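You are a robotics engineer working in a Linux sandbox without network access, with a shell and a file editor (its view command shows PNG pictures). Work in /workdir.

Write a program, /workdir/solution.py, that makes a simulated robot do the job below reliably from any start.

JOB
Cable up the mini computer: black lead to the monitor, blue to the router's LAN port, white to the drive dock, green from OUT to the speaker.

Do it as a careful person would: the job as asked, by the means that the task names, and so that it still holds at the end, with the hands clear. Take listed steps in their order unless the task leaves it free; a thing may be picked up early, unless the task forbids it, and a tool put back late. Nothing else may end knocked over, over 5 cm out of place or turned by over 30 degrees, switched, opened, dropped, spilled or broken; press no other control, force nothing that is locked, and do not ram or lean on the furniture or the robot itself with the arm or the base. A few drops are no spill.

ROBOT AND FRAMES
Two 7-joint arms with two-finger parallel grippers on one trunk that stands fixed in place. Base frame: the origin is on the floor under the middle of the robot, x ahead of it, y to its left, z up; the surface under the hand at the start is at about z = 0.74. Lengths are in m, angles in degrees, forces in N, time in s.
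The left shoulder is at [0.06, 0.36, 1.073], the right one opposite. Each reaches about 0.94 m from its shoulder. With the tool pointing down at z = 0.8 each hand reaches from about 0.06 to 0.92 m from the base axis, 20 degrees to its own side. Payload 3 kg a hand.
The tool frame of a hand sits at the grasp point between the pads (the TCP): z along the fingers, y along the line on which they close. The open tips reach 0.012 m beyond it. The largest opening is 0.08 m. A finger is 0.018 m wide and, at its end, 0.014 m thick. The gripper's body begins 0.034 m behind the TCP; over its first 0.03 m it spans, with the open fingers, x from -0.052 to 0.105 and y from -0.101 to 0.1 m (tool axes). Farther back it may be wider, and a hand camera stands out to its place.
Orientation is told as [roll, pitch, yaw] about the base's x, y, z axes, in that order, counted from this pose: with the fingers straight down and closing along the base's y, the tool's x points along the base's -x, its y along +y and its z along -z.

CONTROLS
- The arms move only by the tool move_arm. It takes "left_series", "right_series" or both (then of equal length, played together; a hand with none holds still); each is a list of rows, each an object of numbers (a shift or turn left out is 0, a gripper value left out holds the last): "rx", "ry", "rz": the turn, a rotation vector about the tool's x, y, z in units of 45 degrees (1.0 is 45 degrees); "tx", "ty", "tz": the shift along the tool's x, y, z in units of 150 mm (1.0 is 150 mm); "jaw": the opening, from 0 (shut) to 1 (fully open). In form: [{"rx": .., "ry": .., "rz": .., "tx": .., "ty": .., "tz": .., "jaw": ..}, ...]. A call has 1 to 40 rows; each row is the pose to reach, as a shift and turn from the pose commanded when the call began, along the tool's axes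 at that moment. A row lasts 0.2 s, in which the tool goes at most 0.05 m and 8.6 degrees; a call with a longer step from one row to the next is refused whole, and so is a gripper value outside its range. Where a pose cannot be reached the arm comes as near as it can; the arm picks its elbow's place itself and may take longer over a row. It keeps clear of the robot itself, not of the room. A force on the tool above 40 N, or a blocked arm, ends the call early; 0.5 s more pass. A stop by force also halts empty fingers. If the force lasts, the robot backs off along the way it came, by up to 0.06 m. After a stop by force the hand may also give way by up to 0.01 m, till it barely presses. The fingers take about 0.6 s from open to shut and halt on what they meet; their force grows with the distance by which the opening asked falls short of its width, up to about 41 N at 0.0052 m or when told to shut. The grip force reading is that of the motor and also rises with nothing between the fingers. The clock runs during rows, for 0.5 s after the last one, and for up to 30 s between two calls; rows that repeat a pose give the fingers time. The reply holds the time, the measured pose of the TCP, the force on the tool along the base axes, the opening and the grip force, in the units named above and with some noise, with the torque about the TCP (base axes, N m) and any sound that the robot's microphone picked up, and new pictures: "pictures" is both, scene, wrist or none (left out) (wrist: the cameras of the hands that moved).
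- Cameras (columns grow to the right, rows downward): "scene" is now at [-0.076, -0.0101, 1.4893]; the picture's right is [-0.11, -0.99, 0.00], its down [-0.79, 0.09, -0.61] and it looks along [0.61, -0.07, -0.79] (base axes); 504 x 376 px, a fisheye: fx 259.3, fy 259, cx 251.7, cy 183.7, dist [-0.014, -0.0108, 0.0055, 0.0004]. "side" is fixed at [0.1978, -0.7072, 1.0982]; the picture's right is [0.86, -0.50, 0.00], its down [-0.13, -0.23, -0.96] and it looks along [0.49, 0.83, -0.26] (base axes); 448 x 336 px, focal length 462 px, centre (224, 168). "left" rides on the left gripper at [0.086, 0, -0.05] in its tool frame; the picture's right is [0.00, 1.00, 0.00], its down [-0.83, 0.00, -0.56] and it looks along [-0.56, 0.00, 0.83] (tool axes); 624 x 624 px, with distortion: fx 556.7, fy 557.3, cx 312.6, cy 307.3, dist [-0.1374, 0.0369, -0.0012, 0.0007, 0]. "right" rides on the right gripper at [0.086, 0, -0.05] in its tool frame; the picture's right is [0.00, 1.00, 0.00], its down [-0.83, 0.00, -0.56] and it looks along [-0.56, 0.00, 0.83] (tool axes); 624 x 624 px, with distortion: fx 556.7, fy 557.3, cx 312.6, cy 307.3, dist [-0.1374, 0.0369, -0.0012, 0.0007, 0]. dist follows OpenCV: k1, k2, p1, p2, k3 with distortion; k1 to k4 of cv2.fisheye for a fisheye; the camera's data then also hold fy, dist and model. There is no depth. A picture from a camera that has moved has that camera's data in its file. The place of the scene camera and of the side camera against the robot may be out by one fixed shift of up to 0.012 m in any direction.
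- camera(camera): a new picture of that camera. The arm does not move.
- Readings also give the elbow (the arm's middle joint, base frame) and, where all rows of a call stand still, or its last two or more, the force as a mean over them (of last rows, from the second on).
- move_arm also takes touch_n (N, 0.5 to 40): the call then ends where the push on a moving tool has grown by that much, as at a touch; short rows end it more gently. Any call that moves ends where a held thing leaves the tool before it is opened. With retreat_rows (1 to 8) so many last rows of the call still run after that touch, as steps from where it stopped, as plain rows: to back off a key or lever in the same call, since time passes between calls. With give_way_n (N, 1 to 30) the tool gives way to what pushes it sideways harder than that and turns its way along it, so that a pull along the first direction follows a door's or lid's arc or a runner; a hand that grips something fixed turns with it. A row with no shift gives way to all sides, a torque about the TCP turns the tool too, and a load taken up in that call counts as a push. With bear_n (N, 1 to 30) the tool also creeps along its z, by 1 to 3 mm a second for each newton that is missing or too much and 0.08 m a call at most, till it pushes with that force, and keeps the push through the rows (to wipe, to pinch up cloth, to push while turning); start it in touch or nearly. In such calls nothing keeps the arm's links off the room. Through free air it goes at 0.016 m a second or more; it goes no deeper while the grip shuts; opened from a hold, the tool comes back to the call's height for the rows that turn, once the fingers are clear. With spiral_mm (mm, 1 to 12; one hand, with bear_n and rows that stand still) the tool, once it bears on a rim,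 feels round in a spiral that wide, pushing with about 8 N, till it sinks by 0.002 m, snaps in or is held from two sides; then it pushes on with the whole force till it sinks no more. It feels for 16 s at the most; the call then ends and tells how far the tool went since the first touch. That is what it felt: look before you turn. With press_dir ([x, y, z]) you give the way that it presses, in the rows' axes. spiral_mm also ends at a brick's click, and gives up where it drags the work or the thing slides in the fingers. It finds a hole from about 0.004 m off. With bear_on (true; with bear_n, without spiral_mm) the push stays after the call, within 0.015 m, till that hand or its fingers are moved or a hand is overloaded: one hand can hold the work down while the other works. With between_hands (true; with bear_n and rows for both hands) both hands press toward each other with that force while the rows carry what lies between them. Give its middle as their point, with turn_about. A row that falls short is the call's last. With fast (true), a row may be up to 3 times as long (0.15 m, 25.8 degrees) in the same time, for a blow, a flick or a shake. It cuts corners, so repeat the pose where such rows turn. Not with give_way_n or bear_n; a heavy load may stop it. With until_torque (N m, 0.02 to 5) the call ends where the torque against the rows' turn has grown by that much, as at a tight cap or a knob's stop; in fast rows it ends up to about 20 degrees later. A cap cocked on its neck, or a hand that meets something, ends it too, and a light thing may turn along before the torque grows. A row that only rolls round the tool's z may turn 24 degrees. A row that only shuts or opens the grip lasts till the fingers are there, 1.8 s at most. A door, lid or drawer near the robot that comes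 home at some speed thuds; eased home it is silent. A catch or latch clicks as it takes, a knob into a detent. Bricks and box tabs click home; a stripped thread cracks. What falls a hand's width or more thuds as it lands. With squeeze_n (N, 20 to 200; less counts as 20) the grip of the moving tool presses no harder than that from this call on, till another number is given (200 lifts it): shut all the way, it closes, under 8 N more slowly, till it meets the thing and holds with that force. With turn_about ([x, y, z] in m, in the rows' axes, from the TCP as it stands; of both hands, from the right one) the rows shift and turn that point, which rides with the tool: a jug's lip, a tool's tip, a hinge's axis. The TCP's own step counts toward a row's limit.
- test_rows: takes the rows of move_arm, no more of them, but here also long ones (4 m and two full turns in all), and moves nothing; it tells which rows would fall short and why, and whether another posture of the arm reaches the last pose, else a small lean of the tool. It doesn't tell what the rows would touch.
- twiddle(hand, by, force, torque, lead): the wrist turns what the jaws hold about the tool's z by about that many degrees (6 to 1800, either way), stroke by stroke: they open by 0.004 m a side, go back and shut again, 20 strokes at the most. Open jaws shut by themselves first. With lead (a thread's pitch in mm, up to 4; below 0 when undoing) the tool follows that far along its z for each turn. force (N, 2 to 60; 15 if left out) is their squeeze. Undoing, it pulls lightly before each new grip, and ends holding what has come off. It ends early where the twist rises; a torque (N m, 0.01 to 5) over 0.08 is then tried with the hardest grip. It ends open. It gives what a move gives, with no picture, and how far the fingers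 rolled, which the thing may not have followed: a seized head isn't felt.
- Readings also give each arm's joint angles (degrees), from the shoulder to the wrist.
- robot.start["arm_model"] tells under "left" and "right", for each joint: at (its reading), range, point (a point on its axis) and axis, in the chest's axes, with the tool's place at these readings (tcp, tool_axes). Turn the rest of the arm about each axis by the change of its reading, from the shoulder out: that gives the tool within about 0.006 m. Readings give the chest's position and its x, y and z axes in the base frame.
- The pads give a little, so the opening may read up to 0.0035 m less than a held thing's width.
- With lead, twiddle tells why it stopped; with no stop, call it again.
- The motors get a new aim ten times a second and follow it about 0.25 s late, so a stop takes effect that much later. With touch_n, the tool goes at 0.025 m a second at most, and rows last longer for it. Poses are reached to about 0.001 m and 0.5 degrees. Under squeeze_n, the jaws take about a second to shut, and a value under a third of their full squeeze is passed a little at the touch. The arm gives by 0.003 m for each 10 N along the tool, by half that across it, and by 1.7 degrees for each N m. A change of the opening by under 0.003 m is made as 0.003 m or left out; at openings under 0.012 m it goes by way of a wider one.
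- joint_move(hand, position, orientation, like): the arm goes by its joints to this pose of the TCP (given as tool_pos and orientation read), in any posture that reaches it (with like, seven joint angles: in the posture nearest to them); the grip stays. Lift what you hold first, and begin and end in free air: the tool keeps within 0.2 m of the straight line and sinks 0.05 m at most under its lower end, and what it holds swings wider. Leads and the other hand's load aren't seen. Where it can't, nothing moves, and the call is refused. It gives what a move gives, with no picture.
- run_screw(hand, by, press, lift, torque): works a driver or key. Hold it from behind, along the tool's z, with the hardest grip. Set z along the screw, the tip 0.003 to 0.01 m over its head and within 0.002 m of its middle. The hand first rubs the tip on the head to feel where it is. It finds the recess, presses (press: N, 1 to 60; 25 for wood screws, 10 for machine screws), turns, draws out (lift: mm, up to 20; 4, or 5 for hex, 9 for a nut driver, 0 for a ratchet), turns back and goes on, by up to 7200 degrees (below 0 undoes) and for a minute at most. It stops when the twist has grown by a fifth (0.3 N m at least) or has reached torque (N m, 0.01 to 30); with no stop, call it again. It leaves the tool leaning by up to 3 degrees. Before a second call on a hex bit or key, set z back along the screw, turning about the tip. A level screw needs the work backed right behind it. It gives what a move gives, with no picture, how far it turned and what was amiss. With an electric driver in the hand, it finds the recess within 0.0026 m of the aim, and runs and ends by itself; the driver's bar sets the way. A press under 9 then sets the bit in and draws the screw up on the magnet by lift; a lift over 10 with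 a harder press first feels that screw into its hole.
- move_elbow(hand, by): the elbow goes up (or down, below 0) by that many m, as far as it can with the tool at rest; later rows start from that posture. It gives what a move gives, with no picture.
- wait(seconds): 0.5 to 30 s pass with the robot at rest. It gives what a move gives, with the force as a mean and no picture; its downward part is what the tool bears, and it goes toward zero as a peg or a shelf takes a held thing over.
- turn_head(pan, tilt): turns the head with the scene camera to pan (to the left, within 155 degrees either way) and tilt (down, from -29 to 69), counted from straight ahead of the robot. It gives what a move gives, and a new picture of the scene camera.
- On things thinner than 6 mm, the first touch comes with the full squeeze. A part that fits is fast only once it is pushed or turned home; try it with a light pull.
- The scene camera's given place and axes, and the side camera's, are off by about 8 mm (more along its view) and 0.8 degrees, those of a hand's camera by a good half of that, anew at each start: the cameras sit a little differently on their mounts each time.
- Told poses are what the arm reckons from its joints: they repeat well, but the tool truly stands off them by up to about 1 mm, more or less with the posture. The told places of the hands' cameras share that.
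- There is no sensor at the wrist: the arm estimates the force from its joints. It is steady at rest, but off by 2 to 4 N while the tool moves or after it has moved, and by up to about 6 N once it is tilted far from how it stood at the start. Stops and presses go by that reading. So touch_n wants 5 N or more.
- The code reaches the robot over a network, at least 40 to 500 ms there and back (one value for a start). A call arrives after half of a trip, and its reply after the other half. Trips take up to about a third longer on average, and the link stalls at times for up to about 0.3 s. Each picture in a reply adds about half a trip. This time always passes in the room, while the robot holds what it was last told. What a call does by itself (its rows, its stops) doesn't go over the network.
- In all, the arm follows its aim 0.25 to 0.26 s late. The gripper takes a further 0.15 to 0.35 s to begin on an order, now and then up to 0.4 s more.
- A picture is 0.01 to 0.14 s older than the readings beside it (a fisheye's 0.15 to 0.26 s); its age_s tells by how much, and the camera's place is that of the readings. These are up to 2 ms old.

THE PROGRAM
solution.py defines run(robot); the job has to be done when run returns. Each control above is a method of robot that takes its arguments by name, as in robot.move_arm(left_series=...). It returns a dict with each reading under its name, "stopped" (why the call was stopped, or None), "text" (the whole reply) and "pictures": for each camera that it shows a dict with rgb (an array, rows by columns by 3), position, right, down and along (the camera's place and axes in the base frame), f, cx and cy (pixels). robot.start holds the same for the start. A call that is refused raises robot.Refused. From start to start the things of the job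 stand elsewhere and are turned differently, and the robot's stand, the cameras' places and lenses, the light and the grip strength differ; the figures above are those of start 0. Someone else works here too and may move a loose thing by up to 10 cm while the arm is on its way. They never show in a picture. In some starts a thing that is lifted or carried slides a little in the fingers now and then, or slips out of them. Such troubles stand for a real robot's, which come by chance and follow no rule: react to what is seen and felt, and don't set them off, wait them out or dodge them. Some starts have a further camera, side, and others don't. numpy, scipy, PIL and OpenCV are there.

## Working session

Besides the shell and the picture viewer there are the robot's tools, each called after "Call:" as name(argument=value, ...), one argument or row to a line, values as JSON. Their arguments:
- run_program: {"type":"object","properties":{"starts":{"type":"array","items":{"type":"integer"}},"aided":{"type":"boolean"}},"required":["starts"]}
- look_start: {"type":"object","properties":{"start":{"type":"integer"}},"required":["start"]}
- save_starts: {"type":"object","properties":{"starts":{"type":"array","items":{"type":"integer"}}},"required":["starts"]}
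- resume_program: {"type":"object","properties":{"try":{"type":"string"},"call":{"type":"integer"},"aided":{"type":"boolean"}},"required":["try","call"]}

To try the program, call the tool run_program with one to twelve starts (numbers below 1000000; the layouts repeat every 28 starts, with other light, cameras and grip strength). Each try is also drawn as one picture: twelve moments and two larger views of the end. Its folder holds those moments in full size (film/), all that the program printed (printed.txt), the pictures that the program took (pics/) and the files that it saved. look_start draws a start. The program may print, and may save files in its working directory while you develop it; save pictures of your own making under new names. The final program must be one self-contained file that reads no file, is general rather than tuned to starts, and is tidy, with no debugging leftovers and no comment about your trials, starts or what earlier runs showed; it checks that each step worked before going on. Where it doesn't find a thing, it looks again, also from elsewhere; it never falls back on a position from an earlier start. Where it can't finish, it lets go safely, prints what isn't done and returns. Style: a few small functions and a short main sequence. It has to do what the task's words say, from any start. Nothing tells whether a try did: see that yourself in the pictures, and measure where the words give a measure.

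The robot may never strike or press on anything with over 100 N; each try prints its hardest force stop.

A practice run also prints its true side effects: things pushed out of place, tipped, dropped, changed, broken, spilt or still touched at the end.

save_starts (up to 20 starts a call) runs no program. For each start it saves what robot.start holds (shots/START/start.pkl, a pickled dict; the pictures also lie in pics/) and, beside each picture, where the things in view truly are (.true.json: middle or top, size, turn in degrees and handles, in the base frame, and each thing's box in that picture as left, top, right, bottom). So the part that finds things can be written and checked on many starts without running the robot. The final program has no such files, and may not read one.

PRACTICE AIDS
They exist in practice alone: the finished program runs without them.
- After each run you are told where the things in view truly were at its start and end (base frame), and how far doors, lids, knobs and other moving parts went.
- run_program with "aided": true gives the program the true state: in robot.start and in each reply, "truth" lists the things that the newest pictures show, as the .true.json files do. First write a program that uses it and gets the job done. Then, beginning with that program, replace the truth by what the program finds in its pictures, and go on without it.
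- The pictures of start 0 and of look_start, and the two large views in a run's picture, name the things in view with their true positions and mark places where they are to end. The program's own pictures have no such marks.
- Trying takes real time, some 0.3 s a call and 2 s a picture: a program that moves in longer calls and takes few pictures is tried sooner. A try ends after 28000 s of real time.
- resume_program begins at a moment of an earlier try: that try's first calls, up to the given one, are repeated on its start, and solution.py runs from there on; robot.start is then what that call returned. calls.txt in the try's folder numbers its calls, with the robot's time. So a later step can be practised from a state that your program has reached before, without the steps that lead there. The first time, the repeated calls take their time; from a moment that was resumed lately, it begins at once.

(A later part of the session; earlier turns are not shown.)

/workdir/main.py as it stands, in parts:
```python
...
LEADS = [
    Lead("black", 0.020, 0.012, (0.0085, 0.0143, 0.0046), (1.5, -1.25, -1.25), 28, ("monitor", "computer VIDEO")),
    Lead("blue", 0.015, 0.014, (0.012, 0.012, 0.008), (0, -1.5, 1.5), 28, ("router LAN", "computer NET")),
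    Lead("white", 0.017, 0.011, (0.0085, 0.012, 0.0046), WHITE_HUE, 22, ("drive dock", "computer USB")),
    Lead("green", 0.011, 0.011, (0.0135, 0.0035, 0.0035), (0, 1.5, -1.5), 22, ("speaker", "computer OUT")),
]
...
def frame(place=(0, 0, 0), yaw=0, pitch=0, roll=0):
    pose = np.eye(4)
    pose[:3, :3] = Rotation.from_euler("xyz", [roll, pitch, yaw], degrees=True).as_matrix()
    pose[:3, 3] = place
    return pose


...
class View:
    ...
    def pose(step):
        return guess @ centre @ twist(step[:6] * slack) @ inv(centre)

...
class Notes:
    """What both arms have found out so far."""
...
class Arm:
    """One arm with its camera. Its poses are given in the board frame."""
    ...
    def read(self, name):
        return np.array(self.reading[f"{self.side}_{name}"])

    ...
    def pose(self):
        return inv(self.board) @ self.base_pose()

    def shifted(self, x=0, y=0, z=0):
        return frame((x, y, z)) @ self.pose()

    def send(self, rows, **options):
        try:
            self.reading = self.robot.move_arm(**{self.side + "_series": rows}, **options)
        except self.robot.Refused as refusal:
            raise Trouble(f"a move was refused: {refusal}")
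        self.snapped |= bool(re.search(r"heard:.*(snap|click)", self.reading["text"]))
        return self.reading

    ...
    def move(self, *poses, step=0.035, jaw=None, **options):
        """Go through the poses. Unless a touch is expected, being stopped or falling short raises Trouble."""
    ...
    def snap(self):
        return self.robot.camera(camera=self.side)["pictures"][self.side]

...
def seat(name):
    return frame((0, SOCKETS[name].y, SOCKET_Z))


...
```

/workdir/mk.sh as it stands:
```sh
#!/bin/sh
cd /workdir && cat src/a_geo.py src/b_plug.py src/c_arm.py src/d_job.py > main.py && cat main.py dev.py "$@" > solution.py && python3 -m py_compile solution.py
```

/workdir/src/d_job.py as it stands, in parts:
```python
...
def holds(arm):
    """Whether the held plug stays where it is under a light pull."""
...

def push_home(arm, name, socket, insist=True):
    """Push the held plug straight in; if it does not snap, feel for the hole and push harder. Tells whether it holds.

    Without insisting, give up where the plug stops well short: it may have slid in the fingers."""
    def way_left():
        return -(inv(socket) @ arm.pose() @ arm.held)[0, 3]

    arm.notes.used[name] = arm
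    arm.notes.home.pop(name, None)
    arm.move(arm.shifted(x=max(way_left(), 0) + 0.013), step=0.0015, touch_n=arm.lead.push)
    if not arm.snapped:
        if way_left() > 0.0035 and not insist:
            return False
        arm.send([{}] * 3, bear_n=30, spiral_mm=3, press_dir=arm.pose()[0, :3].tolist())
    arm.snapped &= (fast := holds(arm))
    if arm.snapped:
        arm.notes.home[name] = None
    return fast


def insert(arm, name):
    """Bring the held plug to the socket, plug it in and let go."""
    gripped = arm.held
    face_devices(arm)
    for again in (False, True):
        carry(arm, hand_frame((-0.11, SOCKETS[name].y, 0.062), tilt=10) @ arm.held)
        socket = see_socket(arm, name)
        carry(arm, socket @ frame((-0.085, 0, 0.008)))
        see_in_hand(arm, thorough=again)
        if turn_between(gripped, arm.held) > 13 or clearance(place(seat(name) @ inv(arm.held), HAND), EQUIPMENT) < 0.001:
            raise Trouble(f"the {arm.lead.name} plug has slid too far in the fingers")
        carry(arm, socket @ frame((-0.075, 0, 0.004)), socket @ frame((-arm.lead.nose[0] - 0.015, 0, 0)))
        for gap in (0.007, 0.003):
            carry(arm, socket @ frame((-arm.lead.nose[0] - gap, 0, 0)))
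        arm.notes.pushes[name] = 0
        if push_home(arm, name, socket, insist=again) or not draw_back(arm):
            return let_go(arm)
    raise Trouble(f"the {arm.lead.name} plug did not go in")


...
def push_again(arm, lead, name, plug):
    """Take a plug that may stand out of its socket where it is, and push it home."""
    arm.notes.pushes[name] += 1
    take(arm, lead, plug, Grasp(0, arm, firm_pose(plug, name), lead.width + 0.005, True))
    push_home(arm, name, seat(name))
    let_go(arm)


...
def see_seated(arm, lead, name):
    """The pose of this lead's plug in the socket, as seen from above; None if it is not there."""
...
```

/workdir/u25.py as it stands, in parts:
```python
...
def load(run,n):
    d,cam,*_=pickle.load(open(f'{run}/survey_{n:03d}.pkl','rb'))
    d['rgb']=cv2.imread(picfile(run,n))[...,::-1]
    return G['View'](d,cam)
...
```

Call:
resume_program(
  try="034_start7007",
  call=363,
  aided=true,
)

```text
start 7007: the program ran to its end; ended at 603 s after 4 calls; force stops 0; side effects: cab white lead b is still touched; picture: runs/035_start7007/film.png
truly, at the start (base frame, m): black lead middle [0.713, 0.304, 0.749]; black plug middle [0.738, 0.16, 0.752], turned -178.0 degrees; black plug middle [0.695, 0.159, 0.752], turned -178.0 degrees; blue lead middle [0.637, 0.302, 0.749]; blue plug middle [0.662, 0.156, 0.753], turned -178.0 degrees; blue plug middle [0.62, 0.155, 0.753], turned -178.0 degrees; white lead middle [0.649, -0.148, 0.748]; white plug middle [0.666, -0.003, 0.751], turned 2.0 degrees; white plug middle [0.624, -0.004, 0.751], turned 2.0 degrees; green lead middle [0.725, -0.146, 0.748]; green plug middle [0.742, 0.002, 0.751], turned 2.0 degrees; green plug middle [0.7, 0.001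, 0.751], turned 2.0 degrees; speaker middle [0.857, -0.212, 0.821], turned -88.0 degrees; drive dock middle [0.853, -0.082, 0.807], turned -88.0 degrees; door lever middle [0.389, 0.672, 1.021], turned to -0.0 degrees (shut 0.0, open 40.0); teal job board middle [0.761, 0.08, 0.766], turned -88.0 degrees
truly, at the end (base frame, m): black lead middle [0.675, 0.267, 0.76]; black plug middle [0.787, 0.148, 0.78], turned -90.0 degrees; black plug middle [0.78, 0.393, 0.78], turned -87.0 degrees; blue lead middle [0.648, 0.186, 0.758]; blue plug middle [0.786, 0.222, 0.78], turned -89.0 degrees; blue plug middle [0.79, 0.114, 0.78], turned -90.0 degrees; white lead middle [0.657, -0.028, 0.759]; white plug middle [0.793, -0.085, 0.78], turned -87.0 degrees; white plug middle [0.789, 0.079, 0.78], turned -87.0 degrees; green lead middle [0.702, -0.091, 0.764]; green plug middle [0.792, 0.045, 0.78], turned -88.0 degrees; green plug middle [0.799, -0.213, 0.78], turned -89.0 degrees; teal job board middle [0.761, 0.08, 0.766], turned -88.0 degrees; mini computer middle [0.85, 0.083, 0.777], turned -88.0 degrees; drive dock middle [0.854, -0.082, 0.807], turned -88.0 degrees; router middle [0.845, 0.245, 0.816], turned -89.0 degrees
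truly, parts that move: door lever turns from 0 (shut) to 40 (open) degrees: -0 at the start, -0 to -0 on the way, -0 at the end
598.1 [0.7782, 0.079, 0.7885] [-0.9, -15.3, 3.2] [-5.3, -1.3, 2.4] None stopped in row 5 (right hand): the force on the tool changed by as much as was asked; the commanded pose now lies on the row's line, as far along as the tool got
598.9 [0.7783, 0.0791, 0.7886] [-1.0, -15.0, 3.0] [-21.7, -6.4, 6.9] None None
600.1 [0.7781, 0.0788, 0.7884] [-0.7, -15.6, 3.5] [-3.7, 1.5, 1.4] None None
601.3 [0.7781, 0.0788, 0.7883] [-0.8, -15.7, 3.5] [0.7, 1.2, 1.5] None None
602.5 [0.7775, 0.0786, 0.7882] [-0.7, -15.8, 3.6] [7.7, 3.6, 1.7] None None
```

```bash
cd /workdir && cp old/main_025.py solution.py
```

```text
(no output)
```

```bash
cd /workdir && python3 - <<'E'
p='src/d_job.py'; s=open(p).read()
old=s[s.index('def push_home('):s.index('def insert(')]
new='''def push_home(arm, name, socket, insist=True):
    """Push the held plug straight in, and harder if it does not snap. Tells whether it holds.

    A plug that stops well short may have slid in the fingers: only when insisting is it felt into the hole."""
    def way_left():
        return -(inv(socket) @ arm.pose() @ arm.held)[0, 3]

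    arm.notes.used[name] = arm
    arm.notes.home.pop(name, None)
    arm.move(arm.shifted(x=max(way_left(), 0) + 0.013), step=0.0015, touch_n=arm.lead.push)
    if not arm.snapped:
        press = {"bear_n": 30, "press_dir": arm.pose()[0, :3].tolist()}
        if way_left() < 0.0015:
            arm.send([{}] * 8, **press)
        elif way_left() < 0.0035 or insist:
            arm.send([{}] * 3, spiral_mm=3, **press)
        else:
            return False
    arm.snapped &= (fast := holds(arm))
    if arm.snapped:
        arm.notes.home[name] = None
    return fast


'''
open(p,'w').write(s.replace(old,new))
import pickle,numpy as np
d=pickle.load(open('runs/034_start7007/survey_358.pkl','rb'))
open('x7.py','w').write(f'''
def _run(robot):
    notes=Notes(); arm=Arm(robot,'right',np.array({d[4].tolist()}),notes); arm.mount=np.array({d[2].tolist()})
    class O:
        def park(s): pass
    arm.other=O(); lead=LEADS[2]; name='computer USB'
    for k in range(2):
        push_again(arm,lead,name,seat(name)@frame((-0.0014,-0.0002,0.0013),1.5,-0.8,-0.6) if k==0 else plug)
        plug=see_seated(arm,lead,name)
''')
E
./mk.sh x7.py
```

```text
(no output)
```

Call:
resume_program(
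  try="034_start7007",
  call=358,
  aided=true,
)

```text
start 7007: the program ran to its end; ended at 634 s after 32 calls; force stops 0; side effects: none; picture: runs/036_start7007/film.png
truly, at the start (base frame, m): black lead middle [0.713, 0.304, 0.749]; black plug middle [0.738, 0.16, 0.752], turned -178.0 degrees; black plug middle [0.695, 0.159, 0.752], turned -178.0 degrees; blue lead middle [0.637, 0.302, 0.749]; blue plug middle [0.662, 0.156, 0.753], turned -178.0 degrees; blue plug middle [0.62, 0.155, 0.753], turned -178.0 degrees; white lead middle [0.649, -0.148, 0.748]; white plug middle [0.666, -0.003, 0.751], turned 2.0 degrees; white plug middle [0.624, -0.004, 0.751], turned 2.0 degrees; green lead middle [0.725, -0.146, 0.748]; green plug middle [0.742, 0.002, 0.751], turned 2.0 degrees; green plug middle [0.7, 0.001, 0.751], turned 2.0 degrees; speaker middle [0.857, -0.212, 0.821], turned -88.0 degrees; drive dock middle [0.853, -0.082, 0.807], turned -88.0 degrees; door lever middle [0.389, 0.672, 1.021], turned to -0.0 degrees (shut 0.0, open 40.0); teal job board middle [0.761, 0.08, 0.766], turned -88.0 degrees
truly, at the end (base frame, m): black lead middle [0.675, 0.267, 0.76]; black plug middle [0.787, 0.148, 0.78], turned -90.0 degrees; black plug middle [0.781, 0.393, 0.78], turned -87.0 degrees; blue lead middle [0.648, 0.186, 0.758]; blue plug middle [0.787, 0.222, 0.78], turned -89.0 degrees; blue plug middle [0.79, 0.114, 0.78], turned -90.0 degrees; white lead middle [0.658, -0.028, 0.759]; white plug middle [0.793, -0.085, 0.78], turned -88.0 degrees; white plug middle [0.789, 0.079, 0.78], turned -87.0 degrees; green lead middle [0.702, -0.091, 0.764]; green plug middle [0.793, 0.045, 0.78], turned -88.0 degrees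; green plug middle [0.799, -0.213, 0.78], turned -89.0 degrees; teal job board middle [0.762, 0.081, 0.766], turned -88.0 degrees; mini computer middle [0.85, 0.083, 0.777], turned -88.0 degrees; drive dock middle [0.854, -0.082, 0.807], turned -88.0 degrees; router middle [0.845, 0.245, 0.816], turned -89.0 degrees
truly, parts that move: door lever turns from 0 (shut) to 40 (open) degrees: -0 at the start, -0 to -0 on the way, -0 at the end
```

```bash
cd /workdir && cp main.py solution.py; grep -E 'gap 1[56]|push_home|see_seated' runs/036_start7007/log.txt | cut -c1-150; md5sum solution.py; awk 'length>125' solution.py | wc -l
```

```text
   #4 t=596 r 3 (-21.8 -2.5 42.2 | -1.0 -15.7 1.7) F [-0.1 -0.7  3.2] gap 16.1    j [31  5 38 37]
   #5 t=598 r 11 (-21.0 -2.3 42.2 | -1.1 -15.5 1.7) F [-5.9 -2.2  4.8] gap 16.1 22 TOUCH  j [31  5 36 37]
   #6 t=599 r 8 (-20.4 -2.2 42.5 | -1.2 -15.2 1.3) F [-25.8  -8.1   7.2] gap 16.1    j [32  4 27 36]
   #7 t=600 r 3 (-20.3 -2.2 42.5 | -1.2 -15.2 1.4) F [-16.3  -4.6   5.4] gap 16.1 15   j [32  4 30 36]
   #8 t=601 r 2 (-20.6 -2.4 42.3 | -1.1 -15.6 1.8) F [-3.1  0.9  2.1] gap 16.1 15   j [32  4 36 36]
   #9 t=602 r 2 (-20.7 -2.6 42.2 | -1.0 -15.8 2.0) F [1.7 2.8 2.1] gap 16.1 15   j [31  4 38 36]
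   #10 t=603 r 2 (-21.2 -2.9 42.3 | -0.9 -15.9 2.0) F [5.2 2.7 2. ] gap 16.1 15   j [31  4 39 37]
   #11 t=604 r 2 (-21.2 -2.7 42.3 | -1.0 -15.7 1.8) F [-5.6 -1.7  3.5] gap 16.1    j [31  4 38 36]
  = push_home (True, 'NO-SNAP', '(-1.0 -0.3 0.8 | -1.0 -0.7 1.6)')
  = see_seated ('(-0.1 -0.3 0.9 | -0.4 -1.0 1.1)', 'TRUE tip 8.4 of 8.5 (mini computer face 1.4)')
   #20 t=620 r 3 (-20.8 -3.0 41.7 | -0.5 -16.0 1.4) F [-0.5  0.3  3.8] gap 16.2    j [32  3 39 37]
   #21 t=621 r 11 (-19.9 -2.0 42.0 | -0.7 -15.5 0.9) F [-1.   0.4  3.2] gap 16.1 22 TOUCH  j [32  3 35 36]
   #22 t=622 r 8 (-19.7 -1.9 42.0 | -1.0 -15.4 1.1) F [-28.6  -9.7   9.5] gap 16.1    j [32  2 28 36]
   #23 t=623 r 3 (-19.8 -2.0 41.9 | -0.7 -15.7 1.3) F [-9.3 -1.3  5.1] gap 16.1 15   j [32  2 35 36]
   #24 t=624 r 2 (-19.8 -2.1 41.9 | -0.6 -15.8 1.4) F [-4.2  0.9  3. ] gap 16.1 15   j [32  2 37 36]
   #25 t=625 r 2 (-19.9 -2.1 41.8 | -0.7 -15.9 1.4) F [-0.3  0.6  3. ] gap 16.1 15   j [32  2 37 36]
   #26 t=626 r 2 (-20.6 -2.4 41.9 | -0.6 -16.1 1.6) F [6.7 2.3 3.1] gap 16.1 15   j [32  2 39 36]
   #27 t=627 r 2 (-20.6 -2.4 41.9 | -0.7 -16.0 1.5) F [0.  0.3 3.5] gap 16.1    j [32  2 38 36]
  = push_home (True, 'NO-SNAP', '(-0.4 -0.1 0.5 | -0.7 -1.0 1.3)')
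  = see_seated ('(-0.6 -0.4 1.2 | -0.6 -1.0 0.9)', 'TRUE tip 8.4 of 8.5 (mini computer face 1.4)')
41285d9ec05bfc2632c8c1d86ca2c0cc  solution.py
0
```

```bash
cd /workdir && cp main.py old/main_037.py && md5sum solution.py main.py && python3 -m py_compile solution.py && grep -cE "open\(|pickle|truth|imwrite|INJECT|log\.txt" solution.py
```

```text
41285d9ec05bfc2632c8c1d86ca2c0cc  solution.py
41285d9ec05bfc2632c8c1d86ca2c0cc  main.py
0
```

Call:
run_program(
  starts=[7013,7014,7015,7018,7019,7021,7022,7026,7980,7981,7989,7992],
  aided=false,
)

```text
start 7013: the program ran to its end; ended at 622 s after 334 calls; force stops 0; side effects: none; picture: runs/037_start7013/film.png
truly, at the start (base frame, m): black lead middle [0.725, 0.398, 0.749]; black plug middle [0.73, 0.252, 0.752], turned 174.0 degrees; black plug middle [0.689, 0.256, 0.752], turned 174.0 degrees; blue lead middle [0.65, 0.406, 0.749]; blue plug middle [0.655, 0.258, 0.753], turned 174.0 degrees; blue plug middle [0.613, 0.263, 0.753], turned 174.0 degrees; white lead middle [0.601, -0.041, 0.748]; white plug middle [0.637, 0.1, 0.751], turned -6.0 degrees; white plug middle [0.596, 0.105, 0.751], turned -6.0 degrees; green lead middle [0.676, -0.049, 0.748]; green plug middle [0.713, 0.094, 0.751], turned -6.0 degrees; green plug middle [0.671, 0.099, 0.751], turned -6.0 degrees; door lever middle [0.389, 0.722, 1.021], turned to -0.0 degrees (shut 0.0, open 40.0); speaker middle [0.798, -0.133, 0.821], turned -96.0 degrees; drive dock middle [0.812, -0.004, 0.807], turned -96.0 degrees; teal job board middle [0.742, 0.17, 0.766], turned -96.0 degrees
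truly, at the end (base frame, m): black lead middle [0.681, 0.366, 0.76]; black plug middle [0.777, 0.232, 0.78], turned -98.0 degrees; black plug middle [0.803, 0.476, 0.78], turned -95.0 degrees; blue lead middle [0.644, 0.286, 0.757]; blue plug middle [0.787, 0.305, 0.78], turned -96.0 degrees; blue plug middle [0.775, 0.198, 0.78], turned -98.0 degrees; white lead middle [0.625, 0.076, 0.759]; white plug middle [0.752, 0.002, 0.78], turned -95.0 degrees; white plug middle [0.77, 0.164, 0.78], turned -95.0 degrees; green lead middle [0.661, 0.007, 0.764]; green plug middle [0.769, 0.13, 0.78], turned -96.0 degrees; green plug middle [0.74, -0.127, 0.78], turned -96.0 degrees; door lever middle [0.389, 0.722, 1.021], turned to -0.0 degrees (shut 0.0, open 40.0)
truly, parts that move: door lever turns from 0 (shut) to 40 (open) degrees: -0 at the start, -0 to -0 on the way, -0 at the end
All four leads are plugged in at both ends.

start 7014: the program ran to its end; ended at 542 s after 326 calls; force stops 0; side effects: none; picture: runs/037_start7014/film.png
truly, at the start (base frame, m): black lead middle [0.693, 0.303, 0.749]; black plug middle [0.719, 0.16, 0.752], turned -178.0 degrees; black plug middle [0.677, 0.159, 0.752], turned -178.0 degrees; blue lead middle [0.617, 0.301, 0.749]; blue plug middle [0.643, 0.156, 0.753], turned -178.0 degrees; blue plug middle [0.601, 0.154, 0.753], turned -178.0 degrees; white lead middle [0.631, -0.148, 0.748]; white plug middle [0.648, -0.003, 0.751], turned 2.0 degrees; white plug middle [0.606, -0.005, 0.751], turned 2.0 degrees; green lead middle [0.707, -0.146, 0.748]; green plug middle [0.723, 0.001, 0.751], turned 2.0 degrees; green plug middle [0.682, 0.0, 0.751], turned 2.0 degrees; door lever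 middle [0.389, 0.622, 1.021], turned to -0.0 degrees (shut 0.0, open 40.0); speaker middle [0.839, -0.212, 0.821], turned -88.0 degrees; drive dock middle [0.835, -0.082, 0.807], turned -88.0 degrees; teal job board middle [0.742, 0.08, 0.766], turned -88.0 degrees
truly, at the end (base frame, m): black lead middle [0.654, 0.265, 0.761]; black plug middle [0.768, 0.147, 0.78], turned -90.0 degrees; black plug middle [0.759, 0.392, 0.78], turned -86.0 degrees; blue lead middle [0.628, 0.182, 0.758]; blue plug middle [0.767, 0.221, 0.78], turned -88.0 degrees; blue plug middle [0.771, 0.113, 0.78], turned -89.0 degrees; white lead middle [0.638, -0.031, 0.759]; white plug middle [0.774, -0.084, 0.78], turned -87.0 degrees; white plug middle [0.77, 0.078, 0.78], turned -84.0 degrees; green lead middle [0.685, -0.092, 0.764]; green plug middle [0.773, 0.045, 0.78], turned -88.0 degrees; green plug middle [0.781, -0.214, 0.78], turned -89.0 degrees; door lever middle [0.389, 0.622, 1.021], turned to -0.0 degrees (shut 0.0, open 40.0)
truly, parts that move: door lever turns from 0 (shut) to 40 (open) degrees: -0 at the start, -0 to -0 on the way, -0 at the end
All four leads are plugged in at both ends.

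start 7015: the program ran to its end; ended at 628 s after 321 calls; force stops 0; side effects: none; picture: runs/037_start7015/film.png
truly, at the start (base frame, m): black lead middle [0.67, 0.275, 0.749]; black plug middle [0.706, 0.134, 0.752], turned -174.0 degrees; black plug middle [0.665, 0.129, 0.752], turned -174.0 degrees; blue lead middle [0.595, 0.267, 0.749]; blue plug middle [0.631, 0.124, 0.753], turned -174.0 degrees; blue plug middle [0.589, 0.119, 0.753], turned -174.0 degrees; white lead middle [0.642, -0.18, 0.748]; white plug middle [0.648, -0.034, 0.751], turned 6.0 degrees; white plug middle [0.606, -0.039, 0.751], turned 6.0 degrees; green lead middle [0.718, -0.172, 0.748]; green plug middle [0.723, -0.024, 0.751], turned 6.0 degrees; green plug middle [0.682, -0.028, 0.751], turned 6.0 degrees; small monitor middle [0.79, 0.376, 0.837], turned -84.0 degrees; router middle [0.806, 0.227, 0.816], turned -84.0 degrees; teal job board middle [0.736, 0.056, 0.766], turned -84.0 degrees; mini computer middle [0.823, 0.066, 0.777], turned -84.0 degrees
truly, at the end (base frame, m): black lead middle [0.634, 0.235, 0.76]; black plug middle [0.756, 0.125, 0.78], turned -86.0 degrees; black plug middle [0.73, 0.368, 0.78], turned -82.0 degrees; blue lead middle [0.614, 0.15, 0.757]; blue plug middle [0.75, 0.199, 0.78], turned -83.0 degrees; blue plug middle [0.762, 0.092, 0.78], turned -86.0 degrees; white lead middle [0.64, -0.06, 0.759]; white plug middle [0.78, -0.106, 0.78], turned -83.0 degrees; white plug middle [0.763, 0.056, 0.78], turned -82.0 degrees; green lead middle [0.692, -0.119, 0.764]; green plug middle [0.77, 0.024, 0.78], turned -84.0 degrees; green plug middle [0.797, -0.234, 0.78], turned -84.0 degrees; door lever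 middle [0.389, 0.622, 1.021], turned to -0.0 degrees (shut 0.0, open 40.0); small monitor middle [0.79, 0.376, 0.837], turned -84.0 degrees
truly, parts that move: door lever turns from 0 (shut) to 40 (open) degrees: -0 at the start, -0 to -0 on the way, -0 at the end
All four leads are plugged in at both ends.

start 7018: the program ran to its end; ended at 562 s after 330 calls; force stops 0; side effects: none; picture: runs/037_start7018/film.png
truly, at the start (base frame, m): black lead middle [0.748, 0.36, 0.749]; black plug middle [0.764, 0.215, 0.752], turned 178.0 degrees; black plug middle [0.722, 0.217, 0.752], turned 178.0 degrees; blue lead middle [0.672, 0.363, 0.749]; blue plug middle [0.688, 0.216, 0.753], turned 178.0 degrees; blue plug middle [0.646, 0.217, 0.753], turned 178.0 degrees; white lead middle [0.656, -0.087, 0.748]; white plug middle [0.682, 0.057, 0.751], turned -2.0 degrees; white plug middle [0.64, 0.059, 0.751], turned -2.0 degrees; green lead middle [0.731, -0.089, 0.748]; green plug middle [0.758, 0.057, 0.751], turned -2.0 degrees; green plug middle [0.716, 0.058, 0.751], turned -2.0 degrees; teal job board middle [0.782, 0.134, 0.766], turned -92.0 degrees; router middle [0.876, 0.293, 0.816], turned -92.0 degrees; door lever middle [0.389, 0.672, 1.021], turned to -0.0 degrees (shut 0.0, open 40.0); mini computer middle [0.87, 0.131, 0.777], turned -92.0 degrees
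truly, at the end (base frame, m): black lead middle [0.707, 0.325, 0.76]; black plug middle [0.812, 0.2, 0.78], turned -95.0 degrees; black plug middle [0.82, 0.444, 0.78], turned -89.0 degrees; blue lead middle [0.675, 0.243, 0.758]; blue plug middle [0.816, 0.273, 0.78], turned -92.0 degrees; blue plug middle [0.813, 0.165, 0.78], turned -93.0 degrees; white lead middle [0.671, 0.031, 0.759]; white plug middle [0.803, -0.032, 0.78], turned -91.0 degrees; white plug middle [0.809, 0.13, 0.78], turned -90.0 degrees; green lead middle [0.71, -0.033, 0.764]; green plug middle [0.81, 0.097, 0.78], turned -92.0 degrees; green plug middle [0.8, -0.162, 0.78], turned -92.0 degrees; door lever middle [0.389, 0.672, 1.021], turned to -0.0 degrees (shut 0.0, open 40.0)
truly, parts that move: door lever turns from 0 (shut) to 40 (open) degrees: -0 at the start, -0 to -0 on the way, -0 at the end
All four leads are plugged in at both ends.

start 7019: the program ran to its end; ended at 559 s after 321 calls; force stops 0; side effects: none; picture: runs/037_start7019/film.png
truly, at the start (base frame, m): black lead middle [0.699, 0.277, 0.749]; black plug middle [0.717, 0.133, 0.752], turned 179.0 degrees; black plug middle [0.675, 0.133, 0.752], turned 179.0 degrees; blue lead middle [0.623, 0.278, 0.749]; blue plug middle [0.641, 0.132, 0.753], turned 179.0 degrees; blue plug middle [0.599, 0.132, 0.753], turned 179.0 degrees; white lead middle [0.616, -0.171, 0.748]; white plug middle [0.639, -0.027, 0.751], turned -1.0 degrees; white plug middle [0.597, -0.027, 0.751], turned -1.0 degrees; green lead middle [0.692, -0.172, 0.748]; green plug middle [0.715, -0.026, 0.751], turned -1.0 degrees; green plug middle [0.673, -0.025, 0.751], turned -1.0 degrees; speaker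 middle [0.821, -0.244, 0.821], turned -91.0 degrees; drive dock middle [0.823, -0.114, 0.807], turned -91.0 degrees; teal job board middle [0.737, 0.052, 0.766], turned -91.0 degrees; mini computer middle [0.825, 0.051, 0.777], turned -91.0 degrees
truly, at the end (base frame, m): black lead middle [0.659, 0.242, 0.76]; black plug middle [0.766, 0.118, 0.78], turned -92.0 degrees; black plug middle [0.769, 0.363, 0.78], turned -90.0 degrees; blue lead middle [0.628, 0.16, 0.757]; blue plug middle [0.768, 0.192, 0.78], turned -91.0 degrees; blue plug middle [0.767, 0.084, 0.78], turned -92.0 degrees; white lead middle [0.629, -0.054, 0.76]; white plug middle [0.762, -0.114, 0.78], turned -90.0 degrees; white plug middle [0.765, 0.049, 0.78], turned -88.0 degrees; green lead middle [0.67, -0.117, 0.764]; green plug middle [0.767, 0.015, 0.78], turned -91.0 degrees; green plug middle [0.763, -0.243, 0.78], turned -91.0 degrees; door lever middle [0.389, 0.622, 1.021], turned to -0.0 degrees (shut 0.0, open 40.0)
truly, parts that move: door lever turns from 0 (shut) to 40 (open) degrees: -0 at the start, -0 to -0 on the way, -0 at the end
All four leads are plugged in at both ends.

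start 7021: the program ran to its end; ended at 775 s after 377 calls; force stops 0; side effects: none; picture: runs/037_start7021/film.png
truly, at the start (base frame, m): black lead middle [0.679, 0.3, 0.749]; black plug middle [0.707, 0.157, 0.752], turned -177.0 degrees; black plug middle [0.665, 0.155, 0.752], turned -177.0 degrees; blue lead middle [0.603, 0.296, 0.749]; blue plug middle [0.631, 0.151, 0.753], turned -177.0 degrees; blue plug middle [0.589, 0.149, 0.753], turned -177.0 degrees; white lead middle [0.625, -0.153, 0.748]; white plug middle [0.639, -0.008, 0.751], turned 3.0 degrees; white plug middle [0.597, -0.01, 0.751], turned 3.0 degrees; green lead middle [0.7, -0.149, 0.748]; green plug middle [0.714, -0.001, 0.751], turned 3.0 degrees; green plug middle [0.672, -0.004, 0.751], turned 3.0 degrees; door lever middle [0.389, 0.622, 1.021], turned to -0.0 degrees (shut 0.0, open 40.0); speaker middle [0.834, -0.213, 0.821], turned -87.0 degrees; drive dock middle [0.828, -0.083, 0.807], turned -87.0 degrees
truly, at the end (base frame, m): black lead middle [0.641, 0.262, 0.761]; black plug middle [0.757, 0.145, 0.78], turned -89.0 degrees; black plug middle [0.744, 0.39, 0.78], turned -86.0 degrees; blue lead middle [0.616, 0.178, 0.758]; blue plug middle [0.754, 0.219, 0.78], turned -87.0 degrees; blue plug middle [0.76, 0.111, 0.78], turned -89.0 degrees; white lead middle [0.631, -0.035, 0.759]; white plug middle [0.768, -0.087, 0.779], turned -86.0 degrees; white plug middle [0.76, 0.076, 0.78], turned -83.0 degrees; green lead middle [0.678, -0.096, 0.763]; green plug middle [0.764, 0.043, 0.78], turned -87.0 degrees; green plug middle [0.776, -0.216, 0.78], turned -88.0 degrees; door lever middle [0.389, 0.622, 1.021], turned to -0.0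 degrees (shut 0.0, open 40.0); small monitor middle [0.804, 0.394, 0.837], turned -87.0 degrees
truly, parts that move: door lever turns from 0 (shut) to 40 (open) degrees: -0 at the start, -0 to -0 on the way, -0 at the end
All four leads are plugged in at both ends.

start 7022: the program ran to its end; ended at 528 s after 325 calls; force stops 0; side effects: none; picture: runs/037_start7022/film.png
truly, at the start (base frame, m): black lead middle [0.706, 0.333, 0.749]; black plug middle [0.733, 0.19, 0.752], turned -178.0 degrees; black plug middle [0.691, 0.188, 0.752], turned -178.0 degrees; blue lead middle [0.63, 0.33, 0.749]; blue plug middle [0.657, 0.184, 0.753], turned -178.0 degrees; blue plug middle [0.615, 0.183, 0.753], turned -178.0 degrees; white lead middle [0.648, -0.12, 0.748]; white plug middle [0.664, 0.026, 0.751], turned 2.0 degrees; white plug middle [0.622, 0.024, 0.751], turned 2.0 degrees; green lead middle [0.724, -0.117, 0.748]; green plug middle [0.739, 0.031, 0.751], turned 2.0 degrees; green plug middle [0.698, 0.029, 0.751], turned 2.0 degrees; door lever middle [0.389, 0.672, 1.021], turned to -0.0 degrees (shut 0.0, open 40.0); speaker middle [0.857, -0.181, 0.821], turned -88.0 degrees; small monitor middle [0.833, 0.425, 0.837], turned -88.0 degrees; drive dock middle [0.852, -0.051, 0.807], turned -88.0 degrees
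truly, at the end (base frame, m): black lead middle [0.669, 0.295, 0.76]; black plug middle [0.783, 0.177, 0.78], turned -89.0 degrees; black plug middle [0.772, 0.423, 0.78], turned -86.0 degrees; blue lead middle [0.643, 0.212, 0.757]; blue plug middle [0.781, 0.252, 0.78], turned -88.0 degrees; blue plug middle [0.786, 0.143, 0.78], turned -89.0 degrees; white lead middle [0.655, -0.001, 0.759]; white plug middle [0.791, -0.054, 0.78], turned -87.0 degrees; white plug middle [0.785, 0.108, 0.78], turned -87.0 degrees; green lead middle [0.701, -0.063, 0.764]; green plug middle [0.789, 0.075, 0.78], turned -88.0 degrees; green plug middle [0.8, -0.183, 0.78], turned -88.0 degrees; door lever middle [0.389, 0.672, 1.021], turned to -0.0 degrees (shut 0.0, open 40.0)
truly, parts that move: door lever turns from 0 (shut) to 40 (open) degrees: -0 at the start, -0 to -0 on the way, -0 at the end
All four leads are plugged in at both ends.

start 7026: the program ran to its end; ended at 683 s after 321 calls; force stops 0; side effects: none; picture: runs/037_start7026/film.png
truly, at the start (base frame, m): black lead middle [0.657, 0.289, 0.749]; black plug middle [0.677, 0.145, 0.752], turned 180.0 degrees; black plug middle [0.635, 0.145, 0.752], turned 180.0 degrees; blue lead middle [0.581, 0.29, 0.749]; blue plug middle [0.601, 0.143, 0.753], turned 180.0 degrees; blue plug middle [0.559, 0.144, 0.753], turned 180.0 degrees; white lead middle [0.578, -0.16, 0.748]; white plug middle [0.6, -0.016, 0.751], turned 0.0 degrees; white plug middle [0.558, -0.015, 0.751], turned 0.0 degrees; green lead middle [0.654, -0.16, 0.748]; green plug middle [0.676, -0.014, 0.751], turned 0.0 degrees; green plug middle [0.634, -0.013, 0.751], turned 0.0 degrees; speaker middle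 [0.783, -0.231, 0.821], turned -90.0 degrees; drive dock middle [0.784, -0.101, 0.807], turned -90.0 degrees; door lever middle [0.389, 0.622, 1.021], turned to -0.0 degrees (shut 0.0, open 40.0); teal job board middle [0.697, 0.064, 0.766], turned -90.0 degrees
truly, at the end (base frame, m): black lead middle [0.616, 0.253, 0.761]; black plug middle [0.725, 0.13, 0.78], turned -92.0 degrees; black plug middle [0.727, 0.375, 0.78], turned -88.0 degrees; blue lead middle [0.593, 0.186, 0.758]; blue plug middle [0.728, 0.204, 0.78], turned -91.0 degrees; blue plug middle [0.727, 0.096, 0.78], turned -92.0 degrees; white lead middle [0.591, -0.042, 0.758]; white plug middle [0.724, -0.102, 0.78], turned -88.0 degrees; white plug middle [0.725, 0.061, 0.78], turned -89.0 degrees; green lead middle [0.635, -0.105, 0.764]; green plug middle [0.727, 0.028, 0.78], turned -91.0 degrees; green plug middle [0.725, -0.232, 0.78], turned -90.0 degrees; door lever middle [0.389, 0.622, 1.021], turned to -0.0 degrees (shut 0.0, open 40.0); small monitor middle [0.788, 0.375, 0.837], turned -90.0 degrees
truly, parts that move: door lever turns from 0 (shut) to 40 (open) degrees: -0 at the start, -0 to -0 on the way, -0 at the end
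All four leads are plugged in at both ends.

start 7980: the program ran to its end; ended at 588 s after 322 calls; force stops 0; side effects: none; picture: runs/037_start7980/film.png
truly, at the start (base frame, m): black lead middle [0.673, 0.22, 0.749]; black plug middle [0.689, 0.075, 0.752], turned 178.0 degrees; black plug middle [0.647, 0.076, 0.752], turned 178.0 degrees; blue lead middle [0.597, 0.222, 0.749]; blue plug middle [0.613, 0.075, 0.753], turned 178.0 degrees; blue plug middle [0.571, 0.077, 0.753], turned 178.0 degrees; white lead middle [0.582, -0.227, 0.748]; white plug middle [0.608, -0.084, 0.751], turned -2.0 degrees; white plug middle [0.566, -0.082, 0.751], turned -2.0 degrees; green lead middle [0.658, -0.23, 0.748]; green plug middle [0.684, -0.084, 0.751], turned -2.0 degrees; green plug middle [0.642, -0.082, 0.751], turned -2.0 degrees; speaker middle [0.786, -0.304, 0.821], turned -92.0 degrees; drive dock middle [0.79, -0.174, 0.807], turned -92.0 degrees; teal job board middle [0.708, -0.006, 0.766], turned -92.0 degrees; mini computer middle [0.795, -0.009, 0.777], turned -92.0 degrees
truly, at the end (base frame, m): black lead middle [0.632, 0.186, 0.761]; black plug middle [0.737, 0.06, 0.78], turned -95.0 degrees; black plug middle [0.745, 0.304, 0.78], turned -89.0 degrees; blue lead middle [0.601, 0.106, 0.757]; blue plug middle [0.742, 0.133, 0.78], turned -92.0 degrees; blue plug middle [0.739, 0.025, 0.78], turned -94.0 degrees; white lead middle [0.598, -0.11, 0.758]; white plug middle [0.729, -0.173, 0.78], turned -91.0 degrees; white plug middle [0.735, -0.01, 0.78], turned -88.0 degrees; green lead middle [0.639, -0.174, 0.763]; green plug middle [0.737, -0.043, 0.78], turned -92.0 degrees; green plug middle [0.728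, -0.302, 0.78], turned -92.0 degrees; door lever middle [0.389, 0.572, 1.021], turned to -0.0 degrees (shut 0.0, open 40.0); speaker middle [0.786, -0.304, 0.821], turned -92.0 degrees; small monitor middle [0.806, 0.303, 0.837], turned -92.0 degrees
truly, parts that move: door lever turns from 0 (shut) to 40 (open) degrees: -0 at the start, -0 to -0 on the way, -0 at the end
All four leads are plugged in at both ends.

start 7981: the program ran to its end; ended at 520 s after 322 calls; force stops 0; side effects: none; picture: runs/037_start7981/film.png
truly, at the start (base frame, m): black lead middle [0.725, 0.283, 0.749]; black plug middle [0.729, 0.137, 0.752], turned 173.0 degrees; black plug middle [0.688, 0.142, 0.752], turned 173.0 degrees; blue lead middle [0.65, 0.292, 0.749]; blue plug middle [0.654, 0.144, 0.753], turned 173.0 degrees; blue plug middle [0.612, 0.149, 0.753], turned 173.0 degrees; white lead middle [0.597, -0.155, 0.748]; white plug middle [0.635, -0.014, 0.751], turned -7.0 degrees; white plug middle [0.593, -0.009, 0.751], turned -7.0 degrees; green lead middle [0.672, -0.164, 0.748]; green plug middle [0.711, -0.02, 0.751], turned -7.0 degrees; green plug middle [0.669, -0.015, 0.751], turned -7.0 degrees; door lever middle [0.389, 0.622, 1.021], turned to -0.0 degrees (shut 0.0, open 40.0); speaker middle [0.794, -0.248, 0.821], turned -97.0 degrees; small monitor middle [0.865, 0.354, 0.837], turned -97.0 degrees; router middle [0.847, 0.205, 0.816], turned -97.0 degrees
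truly, at the end (base frame, m): black lead middle [0.682, 0.251, 0.761]; black plug middle [0.776, 0.117, 0.78], turned -98.0 degrees; black plug middle [0.804, 0.361, 0.78], turned -95.0 degrees; blue lead middle [0.643, 0.173, 0.758]; blue plug middle [0.786, 0.191, 0.78], turned -96.0 degrees; blue plug middle [0.774, 0.084, 0.78], turned -98.0 degrees; white lead middle [0.622, -0.039, 0.759]; white plug middle [0.748, -0.112, 0.78], turned -96.0 degrees; white plug middle [0.767, 0.049, 0.78], turned -95.0 degrees; green lead middle [0.656, -0.106, 0.764]; green plug middle [0.766, 0.016, 0.78], turned -97.0 degrees; green plug middle [0.736, -0.241, 0.78], turned -97.0 degrees; door lever middle [0.389, 0.622, 1.021], turned to -0.0 degrees (shut 0.0, open 40.0)
truly, parts that move: door lever turns from 0 (shut) to 40 (open) degrees: -0 at the start, -0 to -0 on the way, -0 at the end
All four leads are plugged in at both ends.

start 7989: the program ran to its end; ended at 534 s after 322 calls; force stops 0; side effects: none; picture: runs/037_start7989/film.png
truly, at the start (base frame, m): black lead middle [0.724, 0.311, 0.749]; black plug middle [0.743, 0.166, 0.752], turned 179.0 degrees; black plug middle [0.701, 0.167, 0.752], turned 179.0 degrees; blue lead middle [0.648, 0.311, 0.749]; blue plug middle [0.667, 0.165, 0.753], turned 179.0 degrees; blue plug middle [0.625, 0.165, 0.753], turned 179.0 degrees; white lead middle [0.642, -0.138, 0.748]; white plug middle [0.665, 0.006, 0.751], turned -1.0 degrees; white plug middle [0.623, 0.006, 0.751], turned -1.0 degrees; green lead middle [0.718, -0.139, 0.748]; green plug middle [0.741, 0.008, 0.751], turned -1.0 degrees; green plug middle [0.699, 0.008, 0.751], turned -1.0 degrees; speaker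 middle [0.848, -0.211, 0.821], turned -91.0 degrees; drive dock middle [0.849, -0.081, 0.807], turned -91.0 degrees; door lever middle [0.389, 0.672, 1.021], turned to -0.0 degrees (shut 0.0, open 40.0); teal job board middle [0.763, 0.085, 0.766], turned -91.0 degrees
truly, at the end (base frame, m): black lead middle [0.683, 0.276, 0.76]; black plug middle [0.791, 0.152, 0.78], turned -94.0 degrees; black plug middle [0.793, 0.396, 0.78], turned -89.0 degrees; blue lead middle [0.653, 0.194, 0.757]; blue plug middle [0.794, 0.225, 0.78], turned -91.0 degrees; blue plug middle [0.793, 0.118, 0.78], turned -93.0 degrees; white lead middle [0.655, -0.022, 0.759]; white plug middle [0.788, -0.08, 0.78], turned -90.0 degrees; white plug middle [0.791, 0.082, 0.78], turned -87.0 degrees; green lead middle [0.697, -0.085, 0.763]; green plug middle [0.793, 0.049, 0.78], turned -90.0 degrees; green plug middle [0.789, -0.21, 0.78], turned -91.0 degrees; door lever middle [0.389, 0.672, 1.021], turned to -0.0 degrees (shut 0.0, open 40.0)
truly, parts that move: door lever turns from 0 (shut) to 40 (open) degrees: -0 at the start, -0 to -0 on the way, -0 at the end
All four leads are plugged in at both ends.

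start 7992: the program ran to its end; ended at 722 s after 435 calls; force stops 1, the hardest at 40 N; side effects: none; picture: runs/037_start7992/film.png
truly, at the start (base frame, m): black lead middle [0.721, 0.225, 0.749]; black plug middle [0.726, 0.079, 0.752], turned 174.0 degrees; black plug middle [0.684, 0.084, 0.752], turned 174.0 degrees; blue lead middle [0.645, 0.233, 0.749]; blue plug middle [0.65, 0.085, 0.753], turned 174.0 degrees; blue plug middle [0.608, 0.09, 0.753], turned 174.0 degrees; white lead middle [0.595, -0.214, 0.748]; white plug middle [0.632, -0.073, 0.751], turned -6.0 degrees; white plug middle [0.591, -0.068, 0.751], turned -6.0 degrees; green lead middle [0.671, -0.222, 0.748]; green plug middle [0.708, -0.079, 0.751], turned -6.0 degrees; green plug middle [0.667, -0.074, 0.751], turned -6.0 degrees; door lever middle [0.389, 0.572, 1.021], turned to -0.0 degrees (shut 0.0, open 40.0); speaker middle [0.793, -0.306, 0.821], turned -96.0 degrees; drive dock middle [0.807, -0.177, 0.807], turned -96.0 degrees; small monitor middle [0.86, 0.297, 0.837], turned -96.0 degrees
truly, at the end (base frame, m): black lead middle [0.679, 0.193, 0.761]; black plug middle [0.773, 0.059, 0.78], turned -97.0 degrees; black plug middle [0.799, 0.303, 0.78], turned -94.0 degrees; blue lead middle [0.645, 0.128, 0.758]; blue plug middle [0.782, 0.133, 0.78], turned -97.0 degrees; blue plug middle [0.771, 0.025, 0.78], turned -97.0 degrees; white lead middle [0.62, -0.099, 0.759]; white plug middle [0.746, -0.171, 0.78], turned -96.0 degrees; white plug middle [0.765, -0.009, 0.78], turned -93.0 degrees; green lead middle [0.655, -0.165, 0.764]; green plug middle [0.764, -0.043, 0.78], turned -96.0 degrees; green plug middle [0.735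, -0.3, 0.78], turned -97.0 degrees; door lever middle [0.389, 0.572, 1.021], turned to -0.0 degrees (shut 0.0, open 40.0); speaker middle [0.793, -0.306, 0.821], turned -96.0 degrees
truly, parts that move: door lever turns from 0 (shut) to 40 (open) degrees: -0 at the start, -0 to -0 on the way, -0 at the end
Trying again, black lead to computer VIDEO: the left arm did not get there (stopped in row 5 (left hand): the held thing left the tool; the commanded pose is now the measured one).
Trying again, black lead to computer VIDEO: the black plug has slid too far in the fingers.
Trying again, black lead to computer VIDEO: the black plug has slid too far in the fingers.
Trying again, black lead to computer VIDEO: the black plug sits askew in the fingers.
All four leads are plugged in at both ends.
```

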